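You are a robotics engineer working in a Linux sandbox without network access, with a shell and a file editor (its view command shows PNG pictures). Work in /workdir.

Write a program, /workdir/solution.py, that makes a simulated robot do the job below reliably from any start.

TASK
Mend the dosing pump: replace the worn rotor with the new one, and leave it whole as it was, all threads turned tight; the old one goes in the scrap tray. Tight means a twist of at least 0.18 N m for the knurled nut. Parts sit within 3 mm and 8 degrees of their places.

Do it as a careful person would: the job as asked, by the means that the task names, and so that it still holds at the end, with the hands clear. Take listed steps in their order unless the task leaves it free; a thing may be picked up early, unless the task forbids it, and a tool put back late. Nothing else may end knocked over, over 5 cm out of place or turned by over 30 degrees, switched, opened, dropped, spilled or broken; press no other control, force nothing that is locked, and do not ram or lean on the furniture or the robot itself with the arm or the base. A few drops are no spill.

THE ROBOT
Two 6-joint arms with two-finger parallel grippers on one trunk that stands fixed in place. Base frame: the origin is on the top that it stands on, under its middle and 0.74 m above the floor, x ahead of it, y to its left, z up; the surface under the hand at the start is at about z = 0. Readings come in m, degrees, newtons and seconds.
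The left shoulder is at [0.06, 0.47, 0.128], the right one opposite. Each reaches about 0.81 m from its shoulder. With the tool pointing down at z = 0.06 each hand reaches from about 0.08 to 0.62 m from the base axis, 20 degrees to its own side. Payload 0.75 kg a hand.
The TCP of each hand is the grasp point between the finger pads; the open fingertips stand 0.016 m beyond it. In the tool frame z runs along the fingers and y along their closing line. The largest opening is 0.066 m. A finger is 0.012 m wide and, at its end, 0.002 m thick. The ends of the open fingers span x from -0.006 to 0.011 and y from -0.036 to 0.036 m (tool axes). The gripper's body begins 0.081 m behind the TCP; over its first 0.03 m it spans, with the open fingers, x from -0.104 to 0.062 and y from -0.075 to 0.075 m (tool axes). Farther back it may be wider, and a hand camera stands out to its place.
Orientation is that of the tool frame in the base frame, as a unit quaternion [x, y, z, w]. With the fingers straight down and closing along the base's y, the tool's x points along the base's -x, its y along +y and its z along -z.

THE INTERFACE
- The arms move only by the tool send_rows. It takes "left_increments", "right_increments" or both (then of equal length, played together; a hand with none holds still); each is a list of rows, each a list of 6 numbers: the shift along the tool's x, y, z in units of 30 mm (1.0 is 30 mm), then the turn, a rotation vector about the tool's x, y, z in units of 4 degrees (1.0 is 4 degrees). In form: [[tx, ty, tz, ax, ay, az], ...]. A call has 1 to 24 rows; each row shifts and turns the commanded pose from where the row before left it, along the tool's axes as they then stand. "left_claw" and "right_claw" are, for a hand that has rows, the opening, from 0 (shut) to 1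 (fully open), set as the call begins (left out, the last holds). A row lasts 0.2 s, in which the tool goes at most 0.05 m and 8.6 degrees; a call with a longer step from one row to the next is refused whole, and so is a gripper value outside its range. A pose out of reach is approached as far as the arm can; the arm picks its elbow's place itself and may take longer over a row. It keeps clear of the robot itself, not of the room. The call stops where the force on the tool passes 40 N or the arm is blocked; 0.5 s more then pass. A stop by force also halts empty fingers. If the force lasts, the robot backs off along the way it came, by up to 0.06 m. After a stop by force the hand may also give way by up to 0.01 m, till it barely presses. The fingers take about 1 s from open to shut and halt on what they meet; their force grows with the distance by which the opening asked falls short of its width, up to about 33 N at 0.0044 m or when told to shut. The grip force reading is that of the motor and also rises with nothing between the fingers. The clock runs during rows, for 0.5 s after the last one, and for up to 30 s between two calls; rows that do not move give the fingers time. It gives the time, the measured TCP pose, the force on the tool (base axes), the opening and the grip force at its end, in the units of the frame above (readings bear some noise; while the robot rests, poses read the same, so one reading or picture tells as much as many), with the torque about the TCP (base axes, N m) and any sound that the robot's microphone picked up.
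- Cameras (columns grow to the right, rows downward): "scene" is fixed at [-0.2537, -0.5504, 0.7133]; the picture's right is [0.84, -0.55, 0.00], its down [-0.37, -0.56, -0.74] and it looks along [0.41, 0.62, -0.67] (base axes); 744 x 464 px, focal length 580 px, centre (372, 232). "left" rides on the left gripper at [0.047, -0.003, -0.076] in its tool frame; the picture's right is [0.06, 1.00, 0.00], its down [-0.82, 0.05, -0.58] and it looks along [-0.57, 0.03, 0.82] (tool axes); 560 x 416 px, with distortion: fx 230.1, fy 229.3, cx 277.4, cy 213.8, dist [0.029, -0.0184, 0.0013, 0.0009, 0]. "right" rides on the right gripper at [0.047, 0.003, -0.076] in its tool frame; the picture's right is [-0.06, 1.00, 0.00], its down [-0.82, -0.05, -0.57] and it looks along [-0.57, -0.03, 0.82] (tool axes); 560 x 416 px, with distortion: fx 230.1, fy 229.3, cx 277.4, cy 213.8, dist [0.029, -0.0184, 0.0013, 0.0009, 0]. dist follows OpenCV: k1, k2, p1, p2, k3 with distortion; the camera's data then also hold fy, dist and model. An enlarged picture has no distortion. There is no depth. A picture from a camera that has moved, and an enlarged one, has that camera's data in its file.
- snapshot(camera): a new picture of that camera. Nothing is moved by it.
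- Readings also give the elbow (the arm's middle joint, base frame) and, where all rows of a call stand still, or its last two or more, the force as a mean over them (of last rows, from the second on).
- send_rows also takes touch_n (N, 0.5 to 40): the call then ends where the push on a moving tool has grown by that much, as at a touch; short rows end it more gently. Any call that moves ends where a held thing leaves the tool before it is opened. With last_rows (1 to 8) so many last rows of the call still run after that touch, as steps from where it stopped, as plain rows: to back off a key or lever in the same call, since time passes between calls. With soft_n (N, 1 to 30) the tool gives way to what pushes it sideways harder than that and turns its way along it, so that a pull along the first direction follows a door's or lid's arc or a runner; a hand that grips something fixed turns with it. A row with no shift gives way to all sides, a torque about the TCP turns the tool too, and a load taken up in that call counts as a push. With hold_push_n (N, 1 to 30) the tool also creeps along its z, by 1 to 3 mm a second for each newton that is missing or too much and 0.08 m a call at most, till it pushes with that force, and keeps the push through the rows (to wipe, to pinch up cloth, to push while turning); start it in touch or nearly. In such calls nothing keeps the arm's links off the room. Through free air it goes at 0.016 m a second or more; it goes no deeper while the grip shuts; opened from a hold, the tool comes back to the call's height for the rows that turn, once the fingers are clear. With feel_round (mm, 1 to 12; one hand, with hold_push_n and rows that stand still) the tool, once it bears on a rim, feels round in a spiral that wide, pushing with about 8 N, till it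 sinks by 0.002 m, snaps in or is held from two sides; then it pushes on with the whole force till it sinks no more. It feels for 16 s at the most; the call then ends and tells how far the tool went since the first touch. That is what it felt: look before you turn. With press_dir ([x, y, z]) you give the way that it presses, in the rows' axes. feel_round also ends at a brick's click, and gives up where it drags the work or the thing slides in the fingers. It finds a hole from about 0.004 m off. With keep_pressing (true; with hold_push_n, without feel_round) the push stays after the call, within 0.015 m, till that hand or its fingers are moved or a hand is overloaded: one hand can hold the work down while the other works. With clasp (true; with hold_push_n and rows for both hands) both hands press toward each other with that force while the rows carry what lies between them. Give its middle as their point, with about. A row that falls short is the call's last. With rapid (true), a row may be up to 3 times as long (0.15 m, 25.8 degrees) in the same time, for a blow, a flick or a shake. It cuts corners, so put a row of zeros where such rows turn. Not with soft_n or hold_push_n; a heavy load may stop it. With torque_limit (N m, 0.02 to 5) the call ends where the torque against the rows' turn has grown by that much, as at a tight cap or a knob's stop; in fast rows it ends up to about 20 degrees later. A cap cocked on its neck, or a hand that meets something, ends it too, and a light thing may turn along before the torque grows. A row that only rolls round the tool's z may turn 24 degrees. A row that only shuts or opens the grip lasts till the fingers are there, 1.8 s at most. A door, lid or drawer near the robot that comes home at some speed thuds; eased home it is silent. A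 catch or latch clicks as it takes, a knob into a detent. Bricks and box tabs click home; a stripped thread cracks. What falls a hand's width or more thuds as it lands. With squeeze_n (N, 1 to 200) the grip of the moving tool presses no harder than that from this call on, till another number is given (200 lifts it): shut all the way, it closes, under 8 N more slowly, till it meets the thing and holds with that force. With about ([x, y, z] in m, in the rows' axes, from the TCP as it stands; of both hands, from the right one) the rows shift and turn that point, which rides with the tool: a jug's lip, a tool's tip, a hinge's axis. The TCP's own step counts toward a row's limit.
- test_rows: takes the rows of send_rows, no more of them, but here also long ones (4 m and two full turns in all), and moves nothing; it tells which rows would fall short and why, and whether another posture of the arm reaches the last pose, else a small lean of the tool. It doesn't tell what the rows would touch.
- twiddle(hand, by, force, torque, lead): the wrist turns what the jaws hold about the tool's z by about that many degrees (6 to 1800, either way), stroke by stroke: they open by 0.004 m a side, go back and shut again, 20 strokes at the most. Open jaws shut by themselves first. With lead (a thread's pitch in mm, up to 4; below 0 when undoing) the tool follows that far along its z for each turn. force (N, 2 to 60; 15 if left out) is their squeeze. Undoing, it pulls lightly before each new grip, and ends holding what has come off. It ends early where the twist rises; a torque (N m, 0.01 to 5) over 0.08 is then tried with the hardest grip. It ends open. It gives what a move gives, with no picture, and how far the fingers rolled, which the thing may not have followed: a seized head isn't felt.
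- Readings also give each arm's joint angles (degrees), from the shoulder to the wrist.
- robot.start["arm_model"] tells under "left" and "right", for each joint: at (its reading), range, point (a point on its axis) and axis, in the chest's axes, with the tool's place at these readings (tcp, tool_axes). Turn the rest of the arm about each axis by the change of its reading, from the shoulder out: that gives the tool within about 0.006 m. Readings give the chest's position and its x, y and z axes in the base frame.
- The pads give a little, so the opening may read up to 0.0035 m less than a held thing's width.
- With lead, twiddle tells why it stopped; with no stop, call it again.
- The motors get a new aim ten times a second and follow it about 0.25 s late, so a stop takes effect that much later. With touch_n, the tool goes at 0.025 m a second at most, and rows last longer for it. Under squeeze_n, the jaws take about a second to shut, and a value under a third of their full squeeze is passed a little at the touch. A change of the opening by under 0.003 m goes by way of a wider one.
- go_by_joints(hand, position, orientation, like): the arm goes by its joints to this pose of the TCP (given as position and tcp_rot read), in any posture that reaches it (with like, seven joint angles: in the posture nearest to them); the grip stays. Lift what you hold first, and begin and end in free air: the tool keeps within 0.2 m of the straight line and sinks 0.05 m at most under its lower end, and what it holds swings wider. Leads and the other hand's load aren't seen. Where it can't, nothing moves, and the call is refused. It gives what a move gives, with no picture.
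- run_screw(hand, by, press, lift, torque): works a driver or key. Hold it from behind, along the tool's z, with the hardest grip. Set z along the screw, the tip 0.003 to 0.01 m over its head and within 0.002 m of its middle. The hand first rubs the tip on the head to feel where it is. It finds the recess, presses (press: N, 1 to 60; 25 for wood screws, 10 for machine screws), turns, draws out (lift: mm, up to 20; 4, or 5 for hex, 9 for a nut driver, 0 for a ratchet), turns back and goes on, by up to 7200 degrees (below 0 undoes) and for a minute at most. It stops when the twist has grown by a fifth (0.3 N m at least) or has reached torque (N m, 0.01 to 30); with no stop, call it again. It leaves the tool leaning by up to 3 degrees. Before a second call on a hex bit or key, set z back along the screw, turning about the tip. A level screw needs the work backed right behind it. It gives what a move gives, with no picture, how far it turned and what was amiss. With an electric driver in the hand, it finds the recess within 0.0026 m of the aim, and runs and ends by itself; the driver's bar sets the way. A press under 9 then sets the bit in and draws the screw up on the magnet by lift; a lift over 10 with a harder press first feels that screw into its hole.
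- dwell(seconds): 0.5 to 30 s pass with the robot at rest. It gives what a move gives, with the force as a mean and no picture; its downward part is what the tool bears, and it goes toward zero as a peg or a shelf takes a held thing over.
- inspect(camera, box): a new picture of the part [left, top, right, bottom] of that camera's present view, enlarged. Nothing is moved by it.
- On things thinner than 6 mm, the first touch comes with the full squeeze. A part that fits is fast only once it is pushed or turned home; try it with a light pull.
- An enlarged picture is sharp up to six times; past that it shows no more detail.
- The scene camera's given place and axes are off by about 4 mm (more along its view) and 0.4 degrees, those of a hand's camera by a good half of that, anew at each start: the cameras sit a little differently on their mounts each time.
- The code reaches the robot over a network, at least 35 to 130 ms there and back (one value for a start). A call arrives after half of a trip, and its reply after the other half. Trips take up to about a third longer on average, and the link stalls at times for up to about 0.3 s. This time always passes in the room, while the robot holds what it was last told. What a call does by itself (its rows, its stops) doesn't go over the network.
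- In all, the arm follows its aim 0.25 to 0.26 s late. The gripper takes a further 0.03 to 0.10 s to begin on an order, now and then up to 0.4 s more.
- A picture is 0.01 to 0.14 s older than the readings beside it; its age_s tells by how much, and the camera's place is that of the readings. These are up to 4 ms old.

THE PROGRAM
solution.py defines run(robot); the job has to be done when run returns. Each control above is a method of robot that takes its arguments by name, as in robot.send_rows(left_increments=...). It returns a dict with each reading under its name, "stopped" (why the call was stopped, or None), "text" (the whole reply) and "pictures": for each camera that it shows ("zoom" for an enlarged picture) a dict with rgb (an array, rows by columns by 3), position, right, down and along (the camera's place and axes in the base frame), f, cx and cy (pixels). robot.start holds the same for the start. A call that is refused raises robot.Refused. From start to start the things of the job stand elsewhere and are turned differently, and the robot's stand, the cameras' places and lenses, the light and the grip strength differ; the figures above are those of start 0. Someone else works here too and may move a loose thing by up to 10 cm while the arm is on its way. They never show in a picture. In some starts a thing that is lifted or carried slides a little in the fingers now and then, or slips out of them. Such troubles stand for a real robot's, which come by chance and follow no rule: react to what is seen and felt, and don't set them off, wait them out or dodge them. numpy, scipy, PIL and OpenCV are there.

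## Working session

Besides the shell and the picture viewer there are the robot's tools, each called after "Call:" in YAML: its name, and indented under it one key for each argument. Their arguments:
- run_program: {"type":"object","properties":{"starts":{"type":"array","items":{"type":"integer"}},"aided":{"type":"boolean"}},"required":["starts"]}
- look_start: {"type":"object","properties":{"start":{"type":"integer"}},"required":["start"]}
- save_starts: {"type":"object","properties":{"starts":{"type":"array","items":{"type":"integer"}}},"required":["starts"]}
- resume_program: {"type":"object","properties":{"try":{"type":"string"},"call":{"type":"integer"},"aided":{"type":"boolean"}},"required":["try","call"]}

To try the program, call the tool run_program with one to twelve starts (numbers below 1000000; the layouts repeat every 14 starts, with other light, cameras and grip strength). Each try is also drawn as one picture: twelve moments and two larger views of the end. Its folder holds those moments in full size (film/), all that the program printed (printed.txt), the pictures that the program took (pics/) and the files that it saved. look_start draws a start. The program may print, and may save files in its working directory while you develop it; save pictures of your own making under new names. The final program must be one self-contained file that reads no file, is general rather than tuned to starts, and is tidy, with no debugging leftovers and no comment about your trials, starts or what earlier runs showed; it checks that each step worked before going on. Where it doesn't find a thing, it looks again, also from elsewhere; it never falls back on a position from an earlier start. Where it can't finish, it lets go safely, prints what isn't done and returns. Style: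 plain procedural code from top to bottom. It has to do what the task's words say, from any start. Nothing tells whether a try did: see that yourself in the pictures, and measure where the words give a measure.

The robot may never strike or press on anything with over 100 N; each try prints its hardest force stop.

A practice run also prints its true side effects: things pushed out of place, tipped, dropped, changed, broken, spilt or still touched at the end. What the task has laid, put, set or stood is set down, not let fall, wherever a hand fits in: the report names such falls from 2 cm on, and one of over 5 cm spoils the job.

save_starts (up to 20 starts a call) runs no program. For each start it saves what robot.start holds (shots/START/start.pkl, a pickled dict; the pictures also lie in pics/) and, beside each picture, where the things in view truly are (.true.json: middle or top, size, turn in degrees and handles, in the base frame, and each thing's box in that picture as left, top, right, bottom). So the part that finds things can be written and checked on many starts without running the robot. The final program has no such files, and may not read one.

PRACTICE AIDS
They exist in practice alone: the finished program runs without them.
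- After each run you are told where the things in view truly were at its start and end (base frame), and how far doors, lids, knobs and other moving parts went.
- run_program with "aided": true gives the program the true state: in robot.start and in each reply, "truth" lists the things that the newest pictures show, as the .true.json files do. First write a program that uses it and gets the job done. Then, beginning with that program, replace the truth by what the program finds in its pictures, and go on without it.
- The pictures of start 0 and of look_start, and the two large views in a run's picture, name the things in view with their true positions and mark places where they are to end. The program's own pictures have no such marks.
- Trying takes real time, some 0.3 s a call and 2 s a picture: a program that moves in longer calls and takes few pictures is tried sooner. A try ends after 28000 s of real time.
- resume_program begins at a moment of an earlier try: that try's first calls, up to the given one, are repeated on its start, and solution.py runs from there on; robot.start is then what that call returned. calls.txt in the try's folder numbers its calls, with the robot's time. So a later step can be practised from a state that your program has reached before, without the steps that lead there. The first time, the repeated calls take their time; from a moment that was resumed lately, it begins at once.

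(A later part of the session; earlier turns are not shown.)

```bash
cd /workdir; ls dev runs; wc -l dev/*.py; cat dev/build.sh
```

```text
dev:
ba1.pkl
ba2.pkl
build.sh
dbg.py
e1.py
e2.py
e3.py
e4.py
geo.py
kv.py
lib0.py
p1_geom.py
p2_vision.py
p3_arm.py
t1.py
t2.py
t3.py
t4.py
t5.py
t6.py
t7.py
vis.py
x1.py
x10.py
x11.py
x2.py
x3.py
x4.py
x5.py
x6.py
x7.py
x8.py
x9.py

runs:
002_start1
003_start0
004_start4
005_start4
006_start4
007_start4
008_start0
009_start0
010_start0
011_start0
012_start0
013_start0
014_start0
015_start0
016_start0
017_start0
018_start0
019_start0
   45 dev/dbg.py
   30 dev/e1.py
   39 dev/e2.py
   49 dev/e3.py
   36 dev/e4.py
   72 dev/geo.py
    9 dev/kv.py
   39 dev/lib0.py
  147 dev/p1_geom.py
  144 dev/p2_vision.py
  214 dev/p3_arm.py
   12 dev/t1.py
   23 dev/t2.py
   12 dev/t3.py
   19 dev/t4.py
   32 dev/t5.py
   55 dev/t6.py
   19 dev/t7.py
  115 dev/vis.py
   28 dev/x1.py
   56 dev/x10.py
   16 dev/x11.py
   34 dev/x2.py
   22 dev/x3.py
   42 dev/x4.py
   38 dev/x5.py
   36 dev/x6.py
   35 dev/x7.py
   12 dev/x8.py
   23 dev/x9.py
 1453 total
#!/bin/bash
cd /workdir/dev; cat p[0-9]_*.py "$@" > ../solution.py; python3 -m py_compile ../solution.py
```

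```bash
cd /workdir/dev; cat p1_geom.py p2_vision.py
```

```text
"""Mend the dosing pump: nuts off, cover off, swap the rotor, cover on, nuts tight.

Lengths are in mm. A pose is a 4 x 4 matrix in the base frame. Things are found by fitting
the edges of simple solid models to pictures. The pump, which is fixed and level, also serves
to measure how far each hand truly lies from its readings.
"""
from types import SimpleNamespace as Record

import cv2
import numpy as np
from numpy.linalg import inv, norm
from scipy.spatial import ConvexHull
from scipy.spatial.transform import Rotation


class Trouble(Exception):
    """A step that could not be done."""


# ---------------------------------------------------------------- poses

def twist(v):
    """Pose from a shift and a rotation vector."""
    pose = np.eye(4)
    pose[:3, :3] = cv2.Rodrigues(np.array(v[3:], float))[0]
    pose[:3, 3] = v[:3]
    return pose


def untwist(pose):
    return np.r_[pose[:3, 3], Rotation.from_matrix(pose[:3, :3]).as_rotvec()]


def at(x=0, y=0, z=0, yaw=0):
    return twist([x, y, z, 0, 0, np.radians(yaw)])


def tipped(about_x=0, about_y=0):
    return twist([0, 0, 0, np.radians(about_x), np.radians(about_y), 0])


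def from_axes(position, axes):
    return twist(np.r_[position, Rotation.from_matrix(np.transpose(axes)).as_rotvec()])


def apply(pose, points):
    return points @ pose[:3, :3].T + pose[:3, 3]


def yaw_of(pose):
    return np.degrees(np.arctan2(-pose[0, 1], pose[1, 1]))


def tilt_of(pose):
    return np.degrees(np.arccos(np.clip(pose[2, 2], -1, 1)))


def gap(a, b):
    """Level distance between two poses."""
    return norm(a[:2, 3] - b[:2, 3])


DOWN = tipped(about_y=180)


# ---------------------------------------------------------------- models

def lathe(profile, x=0, y=0, sides=32):
    """Corners of a round solid with this (radius, height) profile."""
    a = np.arange(sides) * 2 * np.pi / sides
    return np.vstack([np.c_[x + r * np.cos(a), y + r * np.sin(a), np.full(sides, z)] for r, z in profile])


def block(half_x, half_y, heights, corner=0):
    """Corners of a box, with its upright edges rounded by `corner`."""
    angles = np.radians([15, 75, 105, 165, 195, 255, 285, 345] if corner else [45, 135, 225, 315])
    c, s = np.cos(angles), np.sin(angles)
    x = np.sign(c) * (half_x - corner) + corner * c
    y = np.sign(s) * (half_y - corner) + corner * s
    return np.vstack([np.c_[x, y, np.full(len(x), z)] for z in heights])


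def model(solids=(), glass=(), loops=(), hiders=()):
    """Edge model of convex parts. Glass hides nothing, hiders show no edge, loops are bare edges."""
    ends, normals, planes = [np.zeros((0, 2, 3))], [np.zeros((0, 2, 3))], []
    for points in [*solids, *glass]:
        hull = ConvexHull(points)
        face, k = np.nonzero(hull.neighbors > np.arange(len(hull.neighbors))[:, None])
        pair = hull.equations[np.c_[face, hull.neighbors[face, k]], :3]
        bent = (pair[:, 0] * pair[:, 1]).sum(1) < 0.9995
        ends.append(points[np.c_[hull.simplices[face, (k + 1) % 3], hull.simplices[face, (k + 2) % 3]]][bent])
        normals.append(pair[bent])
    for points in loops:
        ends.append(np.stack([points, np.roll(points, -1, 0)], 1)[:len(points) if len(points) > 2 else 1])
        normals.append(np.zeros_like(ends[-1]))
    for points in [*solids, *hiders]:
        planes.append(np.unique(ConvexHull(points).equations.round(4), axis=0))
    return Record(ends=np.vstack(ends), normals=np.vstack(normals), planes=planes,
                  corners=np.vstack([*solids, *glass, *loops, *hiders]))


def prism(outline, heights):
    return np.vstack([np.c_[outline, np.full(len(outline), z)] for z in heights])


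def star(peak, z):
    """The outline of a nut's knurled head."""
    a, r = np.arange(24) * np.pi / 12, peak - np.arange(24) % 2
    return np.c_[r * np.cos(a), r * np.sin(a), np.full(24, z)]


def pump_model():
    solids = [np.vstack([block(56, 46, [4, 62], 3), block(54, 44, [64.8], 3)]), lathe([(36.85, 64), (36.85, 84)], sides=48)]
    loops = [block(85, 60, [4]), lathe([(31, 84)], sides=48)]
    for side in (-1, 1):
        solids.append(lathe([(8.9, 64), (8.9, 84)], x=side * 46))
        solids.append(lathe([(3, 84), (3, 99), (1.8, 100)], x=side * 46, sides=20))
        for profile in ([(5.75, 20), (5.75, 45.9)], [(4, 45.9), (4, 53.5), (3.2, 59)]):
            p = lathe(profile, sides=24)
            solids.append(np.c_[p[:, 0] + side * 20, -p[:, 2], p[:, 1] + 75.5])
        loops += [lathe([(3.2, 5.5)], side * 73.2, y, 16) for y in (-47, 47)]
    return model(solids, loops=loops)


def rotor_model():
    corner = np.array([[19.6, 4], [18.9, 5.75], [17.3, 6.5], [8.1, 8]])
    plate = np.vstack([corner * signs for signs in ([1, 1], [-1, 1], [-1, -1], [1, -1])])
    handle = np.vstack([block(10.55, 5.7, [15.8, 30.7]), block(9.95, 5.1, [31.3])])
    rollers = [lathe([(5.8, 2), (5.8, 13.8)], x, sides=24) for x in (-16, 16)]
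    return model([block(8.1, 8.1, [0, 15.85]), prism(plate, [0, 2]), prism(plate, [13.8, 15.8]), handle, *rollers])


def finger_corners(opening, back, margin=0):
    """Both fingers in the tool frame, from their tips to `back` mm behind the tips."""
    tip = np.array([[-1, 0, 15.5], [8.8, 0, 15.5], [8.8, 1.5, 15.5], [-1, 1.5, 15.5]])
    spread = np.array([[-0.344, 0.089, -1], [0.21, 0.089, -1], [0.21, 0.403, -1], [-0.344, 0.403, -1]])
    tip = tip + margin * np.array([[-1, -1, 1], [1, -1, 1], [1, 1, 1], [-1, 1, 1]])
    corners = np.vstack([tip, tip + back * spread]) + [0, opening / 2, 0]
    return [corners, corners * [1, -1, 1]]


PUMP = pump_model()
ROTOR = rotor_model()
NUT = model([lathe([(6.9, 0), (6.9, 20)])], loops=[star(13, 20), star(13, 30), star(11.55, 31.5)],
            hiders=[lathe([(11.9, 20.1), (11.9, 30), (10.45, 31.4)], sides=24)])
COVER = model(glass=[block(57, 38, [0, 4]), lathe([(19.85, 4.5), (19.85, 19.5)])],
              loops=[lathe([(3.55, 2.4)], x, sides=16) for x in (-46, 46)])


# ---------------------------------------------------------------- seeing

def prepared(shot, pose):
    """A picture with its camera's pose and its edge maps."""
    rgb = shot['rgb'].astype(np.float32)
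    fine = np.sqrt(cv2.GaussianBlur(rgb, (0, 0), 0.9) + 4)
    rough = cv2.GaussianBlur(fine, (0, 0), 1.2)
    gx, gy = cv2.Sobel(rough, -1, 1, 0) / 8, cv2.Sobel(rough, -1, 0, 1) / 8
    strength = (gx * gx + gy * gy).sum(2) + 0.09 ** 2
    grain = np.dstack([(gx * gx - gy * gy).sum(2) / strength, 2 * (gx * gy).sum(2) / strength])
    return Record(rgb=rgb, pose=pose, f=shot['f'], centre=np.array([shot['cx'], shot['cy']]) - 0.5,
                  size=np.array(rgb.shape[1::-1]), hiders=[], grain=cv2.GaussianBlur(grain, (0, 0), 1),
                  gx=cv2.Sobel(fine, -1, 1, 0) / 8, gy=cv2.Sobel(fine, -1, 0, 1) / 8)


def pixels(pic, points):
    seen = apply(inv(pic.pose), points)
    return seen[..., :2] / np.maximum(seen[..., 2:], 1) * pic.f + pic.centre


def on_level(pic, uv, z):
    """Where the rays through these pixels meet the level z."""
    rays = np.c_[(np.atleast_2d(uv) - pic.centre) / pic.f, np.ones(len(np.atleast_2d(uv)))] @ pic.pose[:3, :3].T
    return pic.pose[:3, 3] + rays * ((z - pic.pose[2, 3]) / np.minimum(rays[:, 2:], -1e-3))


def sample(image, uv):
    return cv2.remap(image, uv.astype(np.float32), None, cv2.INTER_LINEAR)


def placed(shape, pose):
    """The planes of a model's solids in the base frame."""
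    return [planes @ inv(pose) for planes in shape.planes]


def hidden(solids, eye, points):
    points = points + 0.5 * (eye - points) / norm(eye - points, axis=1, keepdims=True)
    covered = np.zeros(len(points), bool)
    for planes in solids:
        start = points @ planes[:, :3].T + planes[:, 3] + 0.1
        slope = planes[:, :3] @ eye + planes[:, 3] + 0.1 - start
        crossing = -start / np.where(np.abs(slope) < 1e-9, 1e-9, slope)
        enter = np.where(slope < 0, crossing, 0).max(1).clip(0, None)
        covered |= enter < np.where(slope >= 0, crossing, 1).min(1).clip(None, 1)
    return covered


def outline(pic, shape, pose, step=4):
    """Points on the edges of a model that the picture should show, with the edges' normals in it."""
    eye = pic.pose[:3, 3]
    facing = np.einsum('ijk,ik->ij', shape.normals, apply(inv(pose), eye) - shape.ends[:, 0]) >= 0
    sharp = (shape.normals[:, 0] * shape.normals[:, 1]).sum(1) < 0.6
    ends = apply(pose, shape.ends[(facing[:, 0] != facing[:, 1]) | (facing.all(1) & sharp)])
    along = np.diff(pixels(pic, ends), axis=1)[:, 0]
    length = norm(along, axis=1).clip(1e-6, 2000)
    marks = np.arange(step / 2, length.sum(), step)
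    k = np.searchsorted(np.cumsum(length), marks)
    points = ends[k, 1] + (ends[k, 0] - ends[k, 1]) * ((np.cumsum(length)[k] - marks) / length[k])[:, None]
    uv = pixels(pic, points)
    shown = ((uv > 3) & (uv < pic.size - 4)).all(1)
    shown[shown] = ~hidden(placed(shape, pose) + pic.hiders, eye, points[shown])
    along = along[k[shown]]
    return points[shown], along[:, ::-1] * [-1, 1] / norm(along, axis=1, keepdims=True)


def nearest_edges(pic, uv, normals, reach):
    """Offset along each normal to the likeliest edge, and how clear that edge is (0 to 1)."""
    steps = np.arange(-reach, reach + 0.01, 0.5)
    n = normals[:, None]
    t = n[..., ::-1] * [1, -1]
    lines = [uv[:, None] + n * steps[:, None] + t * aside for aside in (-1.5, 0, 1.5)]
    gx, gy = (sum(sample(g, line) for line in lines) / 3 for g in (pic.gx, pic.gy))
    edge = (norm(gx * n[..., :1] + gy * n[..., 1:], axis=2) - 1.5 * norm(gx * t[..., :1] + gy * t[..., 1:], axis=2))
    before, here, after = edge[:, :-2], edge[:, 1:-1], edge[:, 2:]
    peak = np.where((here >= before) & (here > after), here.clip(0), 0)
    best = (peak / (peak + 0.3) * np.exp(-1.4 * (steps[1:-1] / reach) ** 2)).argmax(1)
    k = np.arange(len(uv)), best
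    between = (before[k] - after[k]) / np.minimum(before[k] - 2 * here[k] + after[k], -1e-6)
    return steps[best + 1] + 0.25 * between.clip(-1, 1), peak[k] ** 2 / (peak[k] ** 2 + 0.01)


def spread(shift, lift, tilt, yaw):
    """Covariance of a pose in its own axes, from mm and degrees."""
    return np.diag(np.r_[shift, shift, lift, np.radians([tilt, tilt, yaw])] ** 2)


def fit(pic, shapes, guess, doubt, reaches=(8, 6, 4, 3, 2, 2)):
    """Refine a pose till the edges of `shapes` (pairs of model and pose in it) lie on the picture's."""
    pose, prior = guess, inv(doubt)
    for reach in reaches:
        view = Record(**{**vars(pic), 'hiders': pic.hiders + [p for s, o in shapes for p in placed(s, pose @ o)]})
        points, normals = map(np.vstack, zip(*[outline(view, s, pose @ o) for s, o in shapes]))
        if len(points) < 25:
            return Record(pose=guess, doubt=doubt, score=0)
        offset, clear = nearest_edges(pic, pixels(pic, points), normals, reach)
        seen = apply(inv(pic.pose), points)
        pull = np.c_[normals, -(normals * seen[:, :2]).sum(1) / seen[:, 2]] * (pic.f / seen[:, 2:])
        pull = pull @ (inv(pic.pose) @ pose)[:3, :3]
        slope = np.c_[pull, np.cross(apply(inv(pose), points), pull)]
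        step, away = np.zeros(6), untwist(inv(guess) @ pose)
        for _ in range(6):
            weight = clear / (1 + ((offset - slope @ step) / (0.25 * reach)) ** 2) ** 2 / 4
            known = slope.T @ (slope * weight[:, None]) + prior
            step = np.linalg.solve(known, slope.T @ (weight * offset) - prior @ away)
        pose = pose @ twist(step)
    return Record(pose=pose, doubt=inv(known), score=np.mean(clear * (np.abs(offset - slope @ step) < 1)))


def slide(pic, shapes, guess, shifts):
    """The shift of a pose (in base axes) at which its edges agree best with the picture."""
    points, normals = map(np.vstack, zip(*[outline(pic, s, guess @ o, 7) for s, o in shapes]))
    if len(points) < 12:
        return 0, guess
    grain = sample(pic.grain, pixels(pic, points + shifts[:, None]))
    wanted = np.c_[normals[:, 0] ** 2 - normals[:, 1] ** 2, 2 * normals[:, 0] * normals[:, 1]]
    scores = np.einsum('ijk,jk->i', grain, wanted) / len(points)
    return scores.max(), at(*shifts[scores.argmax()]) @ guess


def grid(reach, step):
    x, y = np.meshgrid(*[np.arange(-reach, reach + 1e-6, step)] * 2)
    return np.c_[x.ravel(), y.ravel(), np.zeros(x.size)]


def search(pic, shapes, guesses, reach, doubt, keep=3):
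    """Best fit from several guesses, each of which may be off by `reach` mm on the level."""
    step = max(2.5 * norm(guesses[0][:3, 3] - pic.pose[:3, 3]) / pic.f, reach / 30)
    tries = sorted((slide(pic, shapes, guess, grid(reach, step)) for guess in guesses), key=lambda t: -t[0])
    return max((fit(pic, shapes, pose, doubt) for _, pose in tries[:keep]), key=lambda found: found.score)


def enlarge(robot, camera, lens, points, margin=8):
    """A new picture of the part of a camera's view in which these points lie."""
    uv = pixels(lens, points).clip(0, lens.size)
    half = lens.size / 2 * np.clip(((np.ptp(uv, axis=0) + 2 * margin) / lens.size).max(), 1 / 5, 1)
    middle = ((uv.min(0) + uv.max(0)) / 2).clip(half, lens.size - half)
    reply = robot.inspect(camera=camera, box=[int(round(v)) for v in (*(middle - half), *(middle + half))])
    return prepared(reply['pictures']['zoom'], lens.pose)


def camera_pose(shot):
    return from_axes(np.array(shot['position']) * 1000, [shot['right'], shot['down'], shot['along']])
```

```bash
cd /workdir/dev; cat p3_arm.py dbg.py
```

```text
# ---------------------------------------------------------------- the arms

JOINTS = [0, 1, 3, 4, 5, 6]
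DEAD_BAND = np.radians([0.18, 0.85, 0.3, 0.12, 0.22, 0.18])
FULL_OPENING = 66


def new_hand(cell, name):
    start = cell.robot.start
    arm, chest = start['arm_model'][name], np.array(start['chest position'])
    axes = np.array(arm['axis'])[JOINTS]
    hand = Record(cell=cell, name=name, zero=np.radians(arm['at'])[JOINTS], limits=np.radians(arm['range'])[JOINTS],
                  points=(np.array(arm['point'])[JOINTS] + chest) * 1000, axes=axes / norm(axes, axis=1, keepdims=True),
                  tool=from_axes((arm['tcp'] + chest) * 1000, arm['tool_axes']),
                  error=np.zeros(9), doubt=np.diag(np.r_[np.radians([3] * 6), 8, 8, 8] ** 2),
                  measured_at=None, held=None, grasp=None, claw=FULL_OPENING)
    note(hand, start)
    hand.aim = hand.q
    hand.lens = prepared(start['pictures'][name], None)
    hand.mount = inv(forward(hand, hand.q)[0]) @ camera_pose(start['pictures'][name])
    return hand


def forward(hand, q):
    """Tool pose and Jacobian at these joint angles."""
    pose, axes, points = np.eye(4), [], []
    for axis, point, angle in zip(hand.axes, hand.points, q - hand.zero):
        axes.append(pose[:3, :3] @ axis)
        points.append(apply(pose, point))
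        pose = pose @ twist(np.r_[point, axis * angle]) @ at(*-point)
    pose = pose @ hand.tool
    return pose, np.vstack([np.cross(axes, pose[:3, 3] - np.array(points)).T, np.transpose(axes)])


def solve(hand, pose, q):
    """Joint angles near q for this pose, or None."""
    scale = np.r_[[1 / 300] * 3, 1, 1, 1]
    for _ in range(40):
        here, slope = forward(hand, q)
        miss = np.r_[pose[:3, 3] - here[:3, 3], untwist(pose @ inv(here))[3:]] * scale
        if norm(miss) < 1e-5:
            return q
        step = np.linalg.lstsq(slope * scale[:, None], miss, rcond=1e-4)[0]
        q = q + step * min(1, 0.4 / np.abs(step).max())
    return None


def note(hand, reply):
    """Take over the readings of a reply."""
    pose = twist(np.r_[np.array(reply[hand.name + '_position']) * 1000,
                       Rotation.from_quat(reply[hand.name + '_tcp_rot']).as_rotvec()])
    q = np.radians(reply[hand.name + '_joint angles'])[JOINTS]
    finer = solve(hand, pose, q)
    hand.q = q if finer is None else finer
    hand.opening = reply[hand.name + '_opening'] * 1000
    hand.reply = reply
    return reply


def tool_pose(hand, q=None):
    """Where the tool truly is at these readings."""
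    return at(*hand.error[6:]) @ forward(hand, (hand.q if q is None else q) + hand.error[:6])[0]


def posture(hand, pose, near=None):
    """The readings at which the tool truly has this pose, or None if it is out of reach."""
    if near is None:
        here, there = (p[:2, 3] - hand.points[0, :2] for p in (hand.tool, pose))
        swing = np.angle(complex(*there) / complex(*here)) * hand.axes[0, 2]
        near = np.r_[hand.zero[0] + swing, np.radians([15, 85, 0, 80, 0])]
    q = solve(hand, at(*-hand.error[6:]) @ pose, near + hand.error[:6])
    if q is None:
        return None
    q = (q - hand.error[:6] + np.pi) % (2 * np.pi) - np.pi
    room = np.radians([3, 3, 15, 3, 3, 3])
    return q if (q > hand.limits[:, 0] + room).all() and (q < hand.limits[:, 1] - room).all() else None


def send(hand, rows, **options):
    return note(hand, hand.cell.robot.send_rows(**{hand.name + '_increments': np.array(rows, float).tolist()}, **options))


def drive(hand, path, **options):
    """Play a list of joint readings.

    Friction holds each joint anywhere within a dead band round its aim. So each aim leads by that
    band, on the side that the joint moves to.
    """
    for first in range(0, len(path), 20):
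        was, slack = hand.q, np.clip(hand.aim - hand.q, -DEAD_BAND, DEAD_BAND)
        aims = [was + slack]
        for q in path[first:first + 20]:
            slack = np.where(np.abs(q - was) > np.radians(0.04), DEAD_BAND * np.sign(q - was), slack)
            aims.append(q + slack)
            was = q
        reply = send(hand, rows_between(hand, aims), **options)
        hand.aim = hand.q if reply['stopped'] else hand.q + np.clip(aims[-1] - hand.q, -DEAD_BAND, DEAD_BAND)
        if reply['stopped']:
            break
    return reply


def rows_between(hand, aims):
    poses = [forward(hand, q)[0] for q in aims]
    return [untwist(inv(a) @ b) / np.r_[[30] * 3, [np.radians(4)] * 3] for a, b in zip(poses, poses[1:])]


def relax(hand):
    """The row that sets the aim back to where the hand stands, lest the joints creep on."""
    rows = rows_between(hand, [hand.aim, hand.q])
    hand.aim = hand.q
    return rows


def roll(hand, degrees, width, squeeze=200, speed=22, **options):
    """Set the fingers, then turn the wrist alone."""
    count = int(abs(degrees) / speed) + 1
    rows = relax(hand) + [[0] * 6] * (4 if width == 0 else 2) + [[0, 0, 0, 0, 0, degrees / count / 4]] * count
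    hand.claw = width
    reply = send(hand, rows, squeeze_n=squeeze, **{hand.name + '_claw': width / FULL_OPENING}, **options)
    hand.aim = np.r_[(hand.q if reply['stopped'] else hand.aim)[:5], hand.q[5]]
    return reply


def line(hand, goal, step):
    """Joint readings along a straight line to the goal."""
    start, end = tool_pose(hand), posture(hand, goal)
    if end is None:
        raise Trouble(f'a pose is out of the reach of the {hand.name} hand')
    turn = np.degrees(np.abs(end - hand.q))
    count = int(max(norm(goal[:3, 3] - start[:3, 3]) / step, (turn[0] + turn[5]) / 6, turn[3:5].sum() / 4)) + 1
    path = []
    for share in np.arange(1, count + 1) / count:
        near = hand.q + share * (end - hand.q)
        pose = tool_pose(hand, near)
        pose[:3, 3] = start[:3, 3] + share * (goal[:3, 3] - start[:3, 3])
        q = posture(hand, pose, near)
        path.append(near if q is None else q)
    return path


def move(hand, goal, step=22, **options):
    return drive(hand, line(hand, goal, step), **options)


def settle(hand, goal, within=0.5, tries=12):
    """Nudge the tool till it stands at the goal."""
    for _ in range(tries):
        miss = untwist(inv(goal) @ tool_pose(hand))
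        if norm(miss[:2]) < within and abs(miss[2]) < 1 + within and np.degrees(norm(miss[3:])) < 0.4 + within:
            return True
        move(hand, goal, step=8)
    return False


def set_claw(hand, width, squeeze=200):
    hand.claw = width
    return send(hand, relax(hand) + [[0] * 6] * 5, squeeze_n=squeeze, **{hand.name + '_claw': float(np.clip(width / FULL_OPENING, 0, 1))})


def look(hand, points, margin=8):
    """A picture of these points from the hand's camera."""
    hand.lens.pose = tool_pose(hand) @ hand.mount
    pic = enlarge(hand.cell.robot, hand.name, hand.lens, points, margin)
    pic.hiders = placed(model(hiders=finger_corners(hand.opening, 75, 1)), tool_pose(hand))
    return pic


def measure_mount(hand):
    """Find where the camera sits on the hand from the outline of the fingers."""
    fingers = finger_corners(hand.opening, 30)
    shape = model(loops=[corners[list(edge)] for corners in fingers for edge in ((0, 1), (1, 2), (0, 4), (2, 6))])
    tool = tool_pose(hand)
    pic = look(hand, apply(tool, np.vstack(finger_corners(hand.opening, 15))), 15)
    pic.hiders = []
    guesses = [tool @ at(z=z) for z in (-5, -2.5, 0, 2.5, 5)]
    found = search(pic, [(shape, at())], guesses, 8, spread(4, 4, 0.15, 0.25))
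    if found.score > 0.6:
        hand.mount = inv(found.pose) @ pic.pose
    return found.score > 0.6


def measure_hand(hand, pic):
    """Correct the hand's error from the way the pump shows in a picture."""
    cell, tool = hand.cell, tool_pose(hand)
    first = hand.measured_at is None
    drift = np.radians(0.06) + (0 if first else 0.004 * np.abs(hand.q - hand.measured_at))
    doubt = hand.doubt + np.diag(np.r_[drift * np.ones(6), 0.3, 0.3, 0.3] ** 2)
    slope = np.c_[forward(hand, hand.q + hand.error[:6])[1], np.eye(6, 3)]
    slope[:3] += np.cross(slope[3:].T, cell.pump[:3, 3] - tool[:3, 3]).T
    slope = -np.kron(np.eye(2), cell.pump[:3, :3].T) @ slope
    expected = slope @ doubt @ slope.T + cell.pump_doubt
    shapes = [(PUMP, at())]
    if first:
        guesses = [cell.pump @ at(z=70) @ tipped(a, b) @ at(z=-70, yaw=yaw)
                   for a in (-5, -2, 2, 5) for b in (-5, -2, 2, 5) for yaw in (-6, -2, 2, 6)]
        found = search(pic, shapes, guesses, 45, spread(20, 20, 4, 4), keep=8)
    else:
        found = max(fit(pic, shapes, cell.pump, expected), search(pic, shapes, [cell.pump], 8, expected),
                    key=lambda f: f.score)
    if found.score < 0.45:
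        return False
    slid = cell.pump_doubt @ inv(expected) @ untwist(inv(cell.pump) @ found.pose)
    cell.pump = cell.pump @ at(slid[0], slid[1], 0, np.degrees(slid[5]))
    for _ in range(4):
        seen = tool_pose(hand) @ inv(tool) @ found.pose
        hand.error = hand.error + doubt @ slope.T @ np.linalg.solve(slope @ doubt @ slope.T, untwist(inv(cell.pump) @ seen))
    gain = doubt @ slope.T @ inv(expected)
    hand.doubt = doubt - gain @ (expected - found.doubt) @ gain.T
    cell.pump_doubt = spread(0.05, 0, 0, 0.05)
    hand.measured_at = hand.q
    return True


# ---------------------------------------------------------------- DEV ONLY
import pickle, time, os, sys, traceback
np.set_printoptions(precision=2, suppress=True, linewidth=170)
D = Record(calls=0, n=0, reply=None, t0=time.time(), base=0)
class Spy:
    def __init__(s, robot): s.r = robot; s.start = robot.start; s.Refused = robot.Refused; D.reply = robot.start
    def __getattr__(s, name):
        def f(**k):
            r = getattr(s.r, name)(**k); D.calls += 1; D.reply = r
            if r.get('stopped') or name == 'twiddle' or 'feel_round' in k or 'hold_push_n' in k:
                extra = [l[:230].replace('the force on the tool changed by as much as was asked; the commanded pose now lies on the row\'s line, as far along as the tool got', 'TOUCH') for l in r['text'].split('\n') if not l.startswith(('left_', 'right_', 'chest', 'clock', 'left joints', 'right joints', 'stops so far'))]
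                print(f'  #{D.calls} {name}', {a: b for a, b in k.items() if 'incr' not in a}, extra)
            return r
        return f
def say(*a): print(f'#{D.calls} t={D.reply.get("clock", 0)}', *a, flush=True)
def truth(name, r=None):
    return [t for t in (r or D.reply).get('truth', []) if t['name'] == name and 'centre' in t]
def fmt(T): return f'[{T[0,3]:.1f} {T[1,3]:.1f} {T[2,3]:.1f} yaw {yaw_of(T):.1f} tilt {min(tilt_of(T),180-tilt_of(T)):.1f}]'
def overlay(pic, shapes, pose, tag):
    im = (255 * (pic.rgb / 255) ** 0.8).astype(np.uint8).copy()
    view = Record(**{**vars(pic), 'hiders': pic.hiders + [p for s, o in shapes for p in placed(s, pose @ o)]})
    for s, o in shapes:
        for u in pixels(pic, outline(view, s, pose @ o, 5)[0]).round().astype(int): im[u[1], u[0]] = (255, 0, 0); im[u[1], u[0]+1] = (255, 0, 0)
    cv2.putText(im, tag, (4, 14), 0, 0.5, (0, 255, 0), 1)
    D.n += 1; cv2.imwrite(f'o{D.calls:04d}_{D.n:03d}.jpg', im[..., ::-1], [1, 92])
def keep(pic, tag, **more):
    pickle.dump(dict(rgb=pic.rgb.astype(np.uint8), pose=pic.pose, f=pic.f, cx=pic.centre[0] + .5, cy=pic.centre[1] + .5, hiders=pic.hiders, truth=D.reply.get('truth'), **more), open(f'k{D.calls:04d}_{tag}.pkl', 'wb'))
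def checkpoint(cell, tag):
    robot = cell.robot; cell.robot = None
    names = {id(v): k for k, v in globals().items() if isinstance(v, Record) and k.isupper()}
    class P(pickle.Pickler):
        def persistent_id(s, o): return names.get(id(o))
    P(open(f'ck_{tag}.pkl', 'wb')).dump((cell, D.calls)); cell.robot = robot; say('checkpoint', tag)
def restore(robot, path):
    class U(pickle.Unpickler):
        def persistent_load(s, k): return globals()[k]
    cell, D.calls = U(open(path, 'rb')).load(); cell.robot = robot
    for hand in cell.hands: note(hand, robot.start)
    return cell
_search = search
def search(pic, shapes, guesses, reach, doubt, keep=3):
    f = _search(pic, shapes, guesses, reach, doubt, keep); overlay(pic, shapes, f.pose, f'{f.score:.2f}'); D.found = f
    return f
```

```bash
cd /workdir/dev; cat x10.py
```

```text
def run(robot):
    robot = Spy(robot)
    cell = restore(robot, '/workdir/runs/014_start0/ck_rot.pkl')
    L, R = cell.hands
    H = L; G = Record(grasp=at(-0.2, 0, 32.1) @ DOWN @ at(yaw=0), shape=ROTOR, name='new rotor'); nuts_on = []
    def meas():
        pic = look(H, apply(cell.pump, PUMP.corners), 8); T0 = tool_pose(H)
        if G.grasp is not None: pic.hiders += placed(G.shape, T0 @ G.grasp)
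        for s in nuts_on: pic.hiders += placed(NUT, cell.pump @ s)
        ok = measure_hand(H, pic); say('  meas', ok, round(D.found.score, 2), tool_pose(H)[:3, 3] - T0[:3, 3], fmt(cell.pump))
    def tr(): return [(t.get('centre'), t['yaw'], t.get('tilt')) for t in D.reply['truth'] if t['name'] in ('dosing pump', G.name)]
    def find(shape, pose, doubt, reach=4):
        pic = look(H, apply(pose, shape.corners), 15)
        f = search(pic, [(shape, at())], [pose @ at(yaw=y) for y in (range(-15, 15, 4) if shape is NUT else [0])], reach, doubt)
        say('  found', round(f.score, 2), fmt(f.pose), np.sqrt(np.diag(f.doubt)) * [1, 1, 1, 57, 57, 57]); return f.pose
    def regrasp(): G.grasp = inv(tool_pose(L)) @ find(G.shape, tool_pose(L) @ G.grasp, spread(1.5, 1.5, 3, 3), 2); say('grasp', untwist(G.grasp @ DOWN) * [1, 1, 1, 57.3, 57.3, 57.3])
    def insert(seat, top):
        def goal(z): return cell.pump @ at(z=z - seat[2, 3]) @ seat @ inv(G.grasp)
        def rel(): return untwist(inv(seat) @ inv(cell.pump) @ tool_pose(L) @ G.grasp) * [1, 1, 1, 57.3, 57.3, 57.3] + [0, 0, seat[2, 3], 0, 0, 0]
        move(L, goal(top + 8), step=8); meas(); regrasp()
        if G.shape is NUT: seat = at(*seat[:3, 3], yaw_of(inv(cell.pump) @ tool_pose(L) @ G.grasp))
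        c = D.calls; ok = settle(L, goal(top + 2.5), 0.7, 4); say('TRY', ok, D.calls - c, rel())
        move(L, goal(top - 3.5), step=1.5)
        for k in range(8):
            z = rel()[2]; say(' ->', rel(), L.reply['left_wrist_force'])
            if z < top - 2.2: break
            move(L, goal(z - 0.5))
        move(L, goal(seat[2, 3] - 0.5), step=1.5); say(' end', rel(), L.reply['left_wrist_force'])
        set_claw(L, L.opening + 14); G.grasp = None
        cell.pump_doubt = spread(1.5, 0, 0, 1); meas(); say(tr())
        return seat
    def take(shape, name, N, up, width, squeeze=200):
        G.name = name
        set_claw(L, width); move(L, at(*N[:2, 3], 165, yaw_of(N @ up)) @ DOWN); meas(); move(L, at(z=30) @ N @ up)
        N = find(shape, N, spread(3, 1, 0.5, 4)); N = at(*N[:3, 3], yaw_of(N)); g = at(*(N @ up)[:3, 3], yaw_of(tool_pose(L))) @ DOWN
        settle(L, at(z=20) @ g, 1, 4); move(L, g, step=5); settle(L, g, 0.7, 5); N = find(shape, N, spread(1, 1, 0.5, 1))
        set_claw(L, 0, squeeze); G.shape = shape; G.grasp = inv(tool_pose(L)) @ N; say('closed', L.opening)
        move(L, at(z=30) @ g, step=6); regrasp(); move(L, at(*N[:2, 3], 165, yaw_of(g)) @ DOWN)
    insert(at(z=66), 80); move(L, at(z=60) @ tool_pose(L), step=8)
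    take(COVER, 'pump cover', at(114, 299, 4, -89), at(z=22, yaw=90) @ DOWN, 58)
    move(L, cell.pump @ at(z=140) @ inv(G.grasp)); insert(at(z=84), 100); move(L, at(z=60) @ tool_pose(L), step=8)
    checkpoint(cell, 'cover')
    take(NUT, 'knurled nut', at(149, 136, 0), at(z=28) @ DOWN, 40)
    move(L, at(*(cell.pump @ at(46))[:2, 3], 160) @ DOWN)
    seat = insert(at(46, 0, 94, yaw_of(inv(cell.pump) @ tool_pose(L) @ G.grasp)), 100); nuts_on.append(seat)
    checkpoint(cell, 'nut')
    def goal(yaw, z): return at(*(cell.pump @ seat)[:2, 3], 116 + z, yaw) @ DOWN
    move(L, goal(80, 6))
    for k in range(14):
        z = max(0, 6 - k * .57)
        settle(L, goal(80, z), 0.9, 4); q0 = L.q[5]
        r = roll(L, 205, 0, squeeze=15, torque_limit=0.1); turned = np.degrees(L.q[5] - q0); f = r['left_wrist_force'], r['left_moment'], L.opening, r['left_grasp_force']
        if r['stopped']: checkpoint(cell, f'stop{k}')
        roll(L, turned, 36)
        cell.pump_doubt = spread(1, 0, 0, 1); meas(); say(k, turned, f, tr())
        if r['stopped']: break
```

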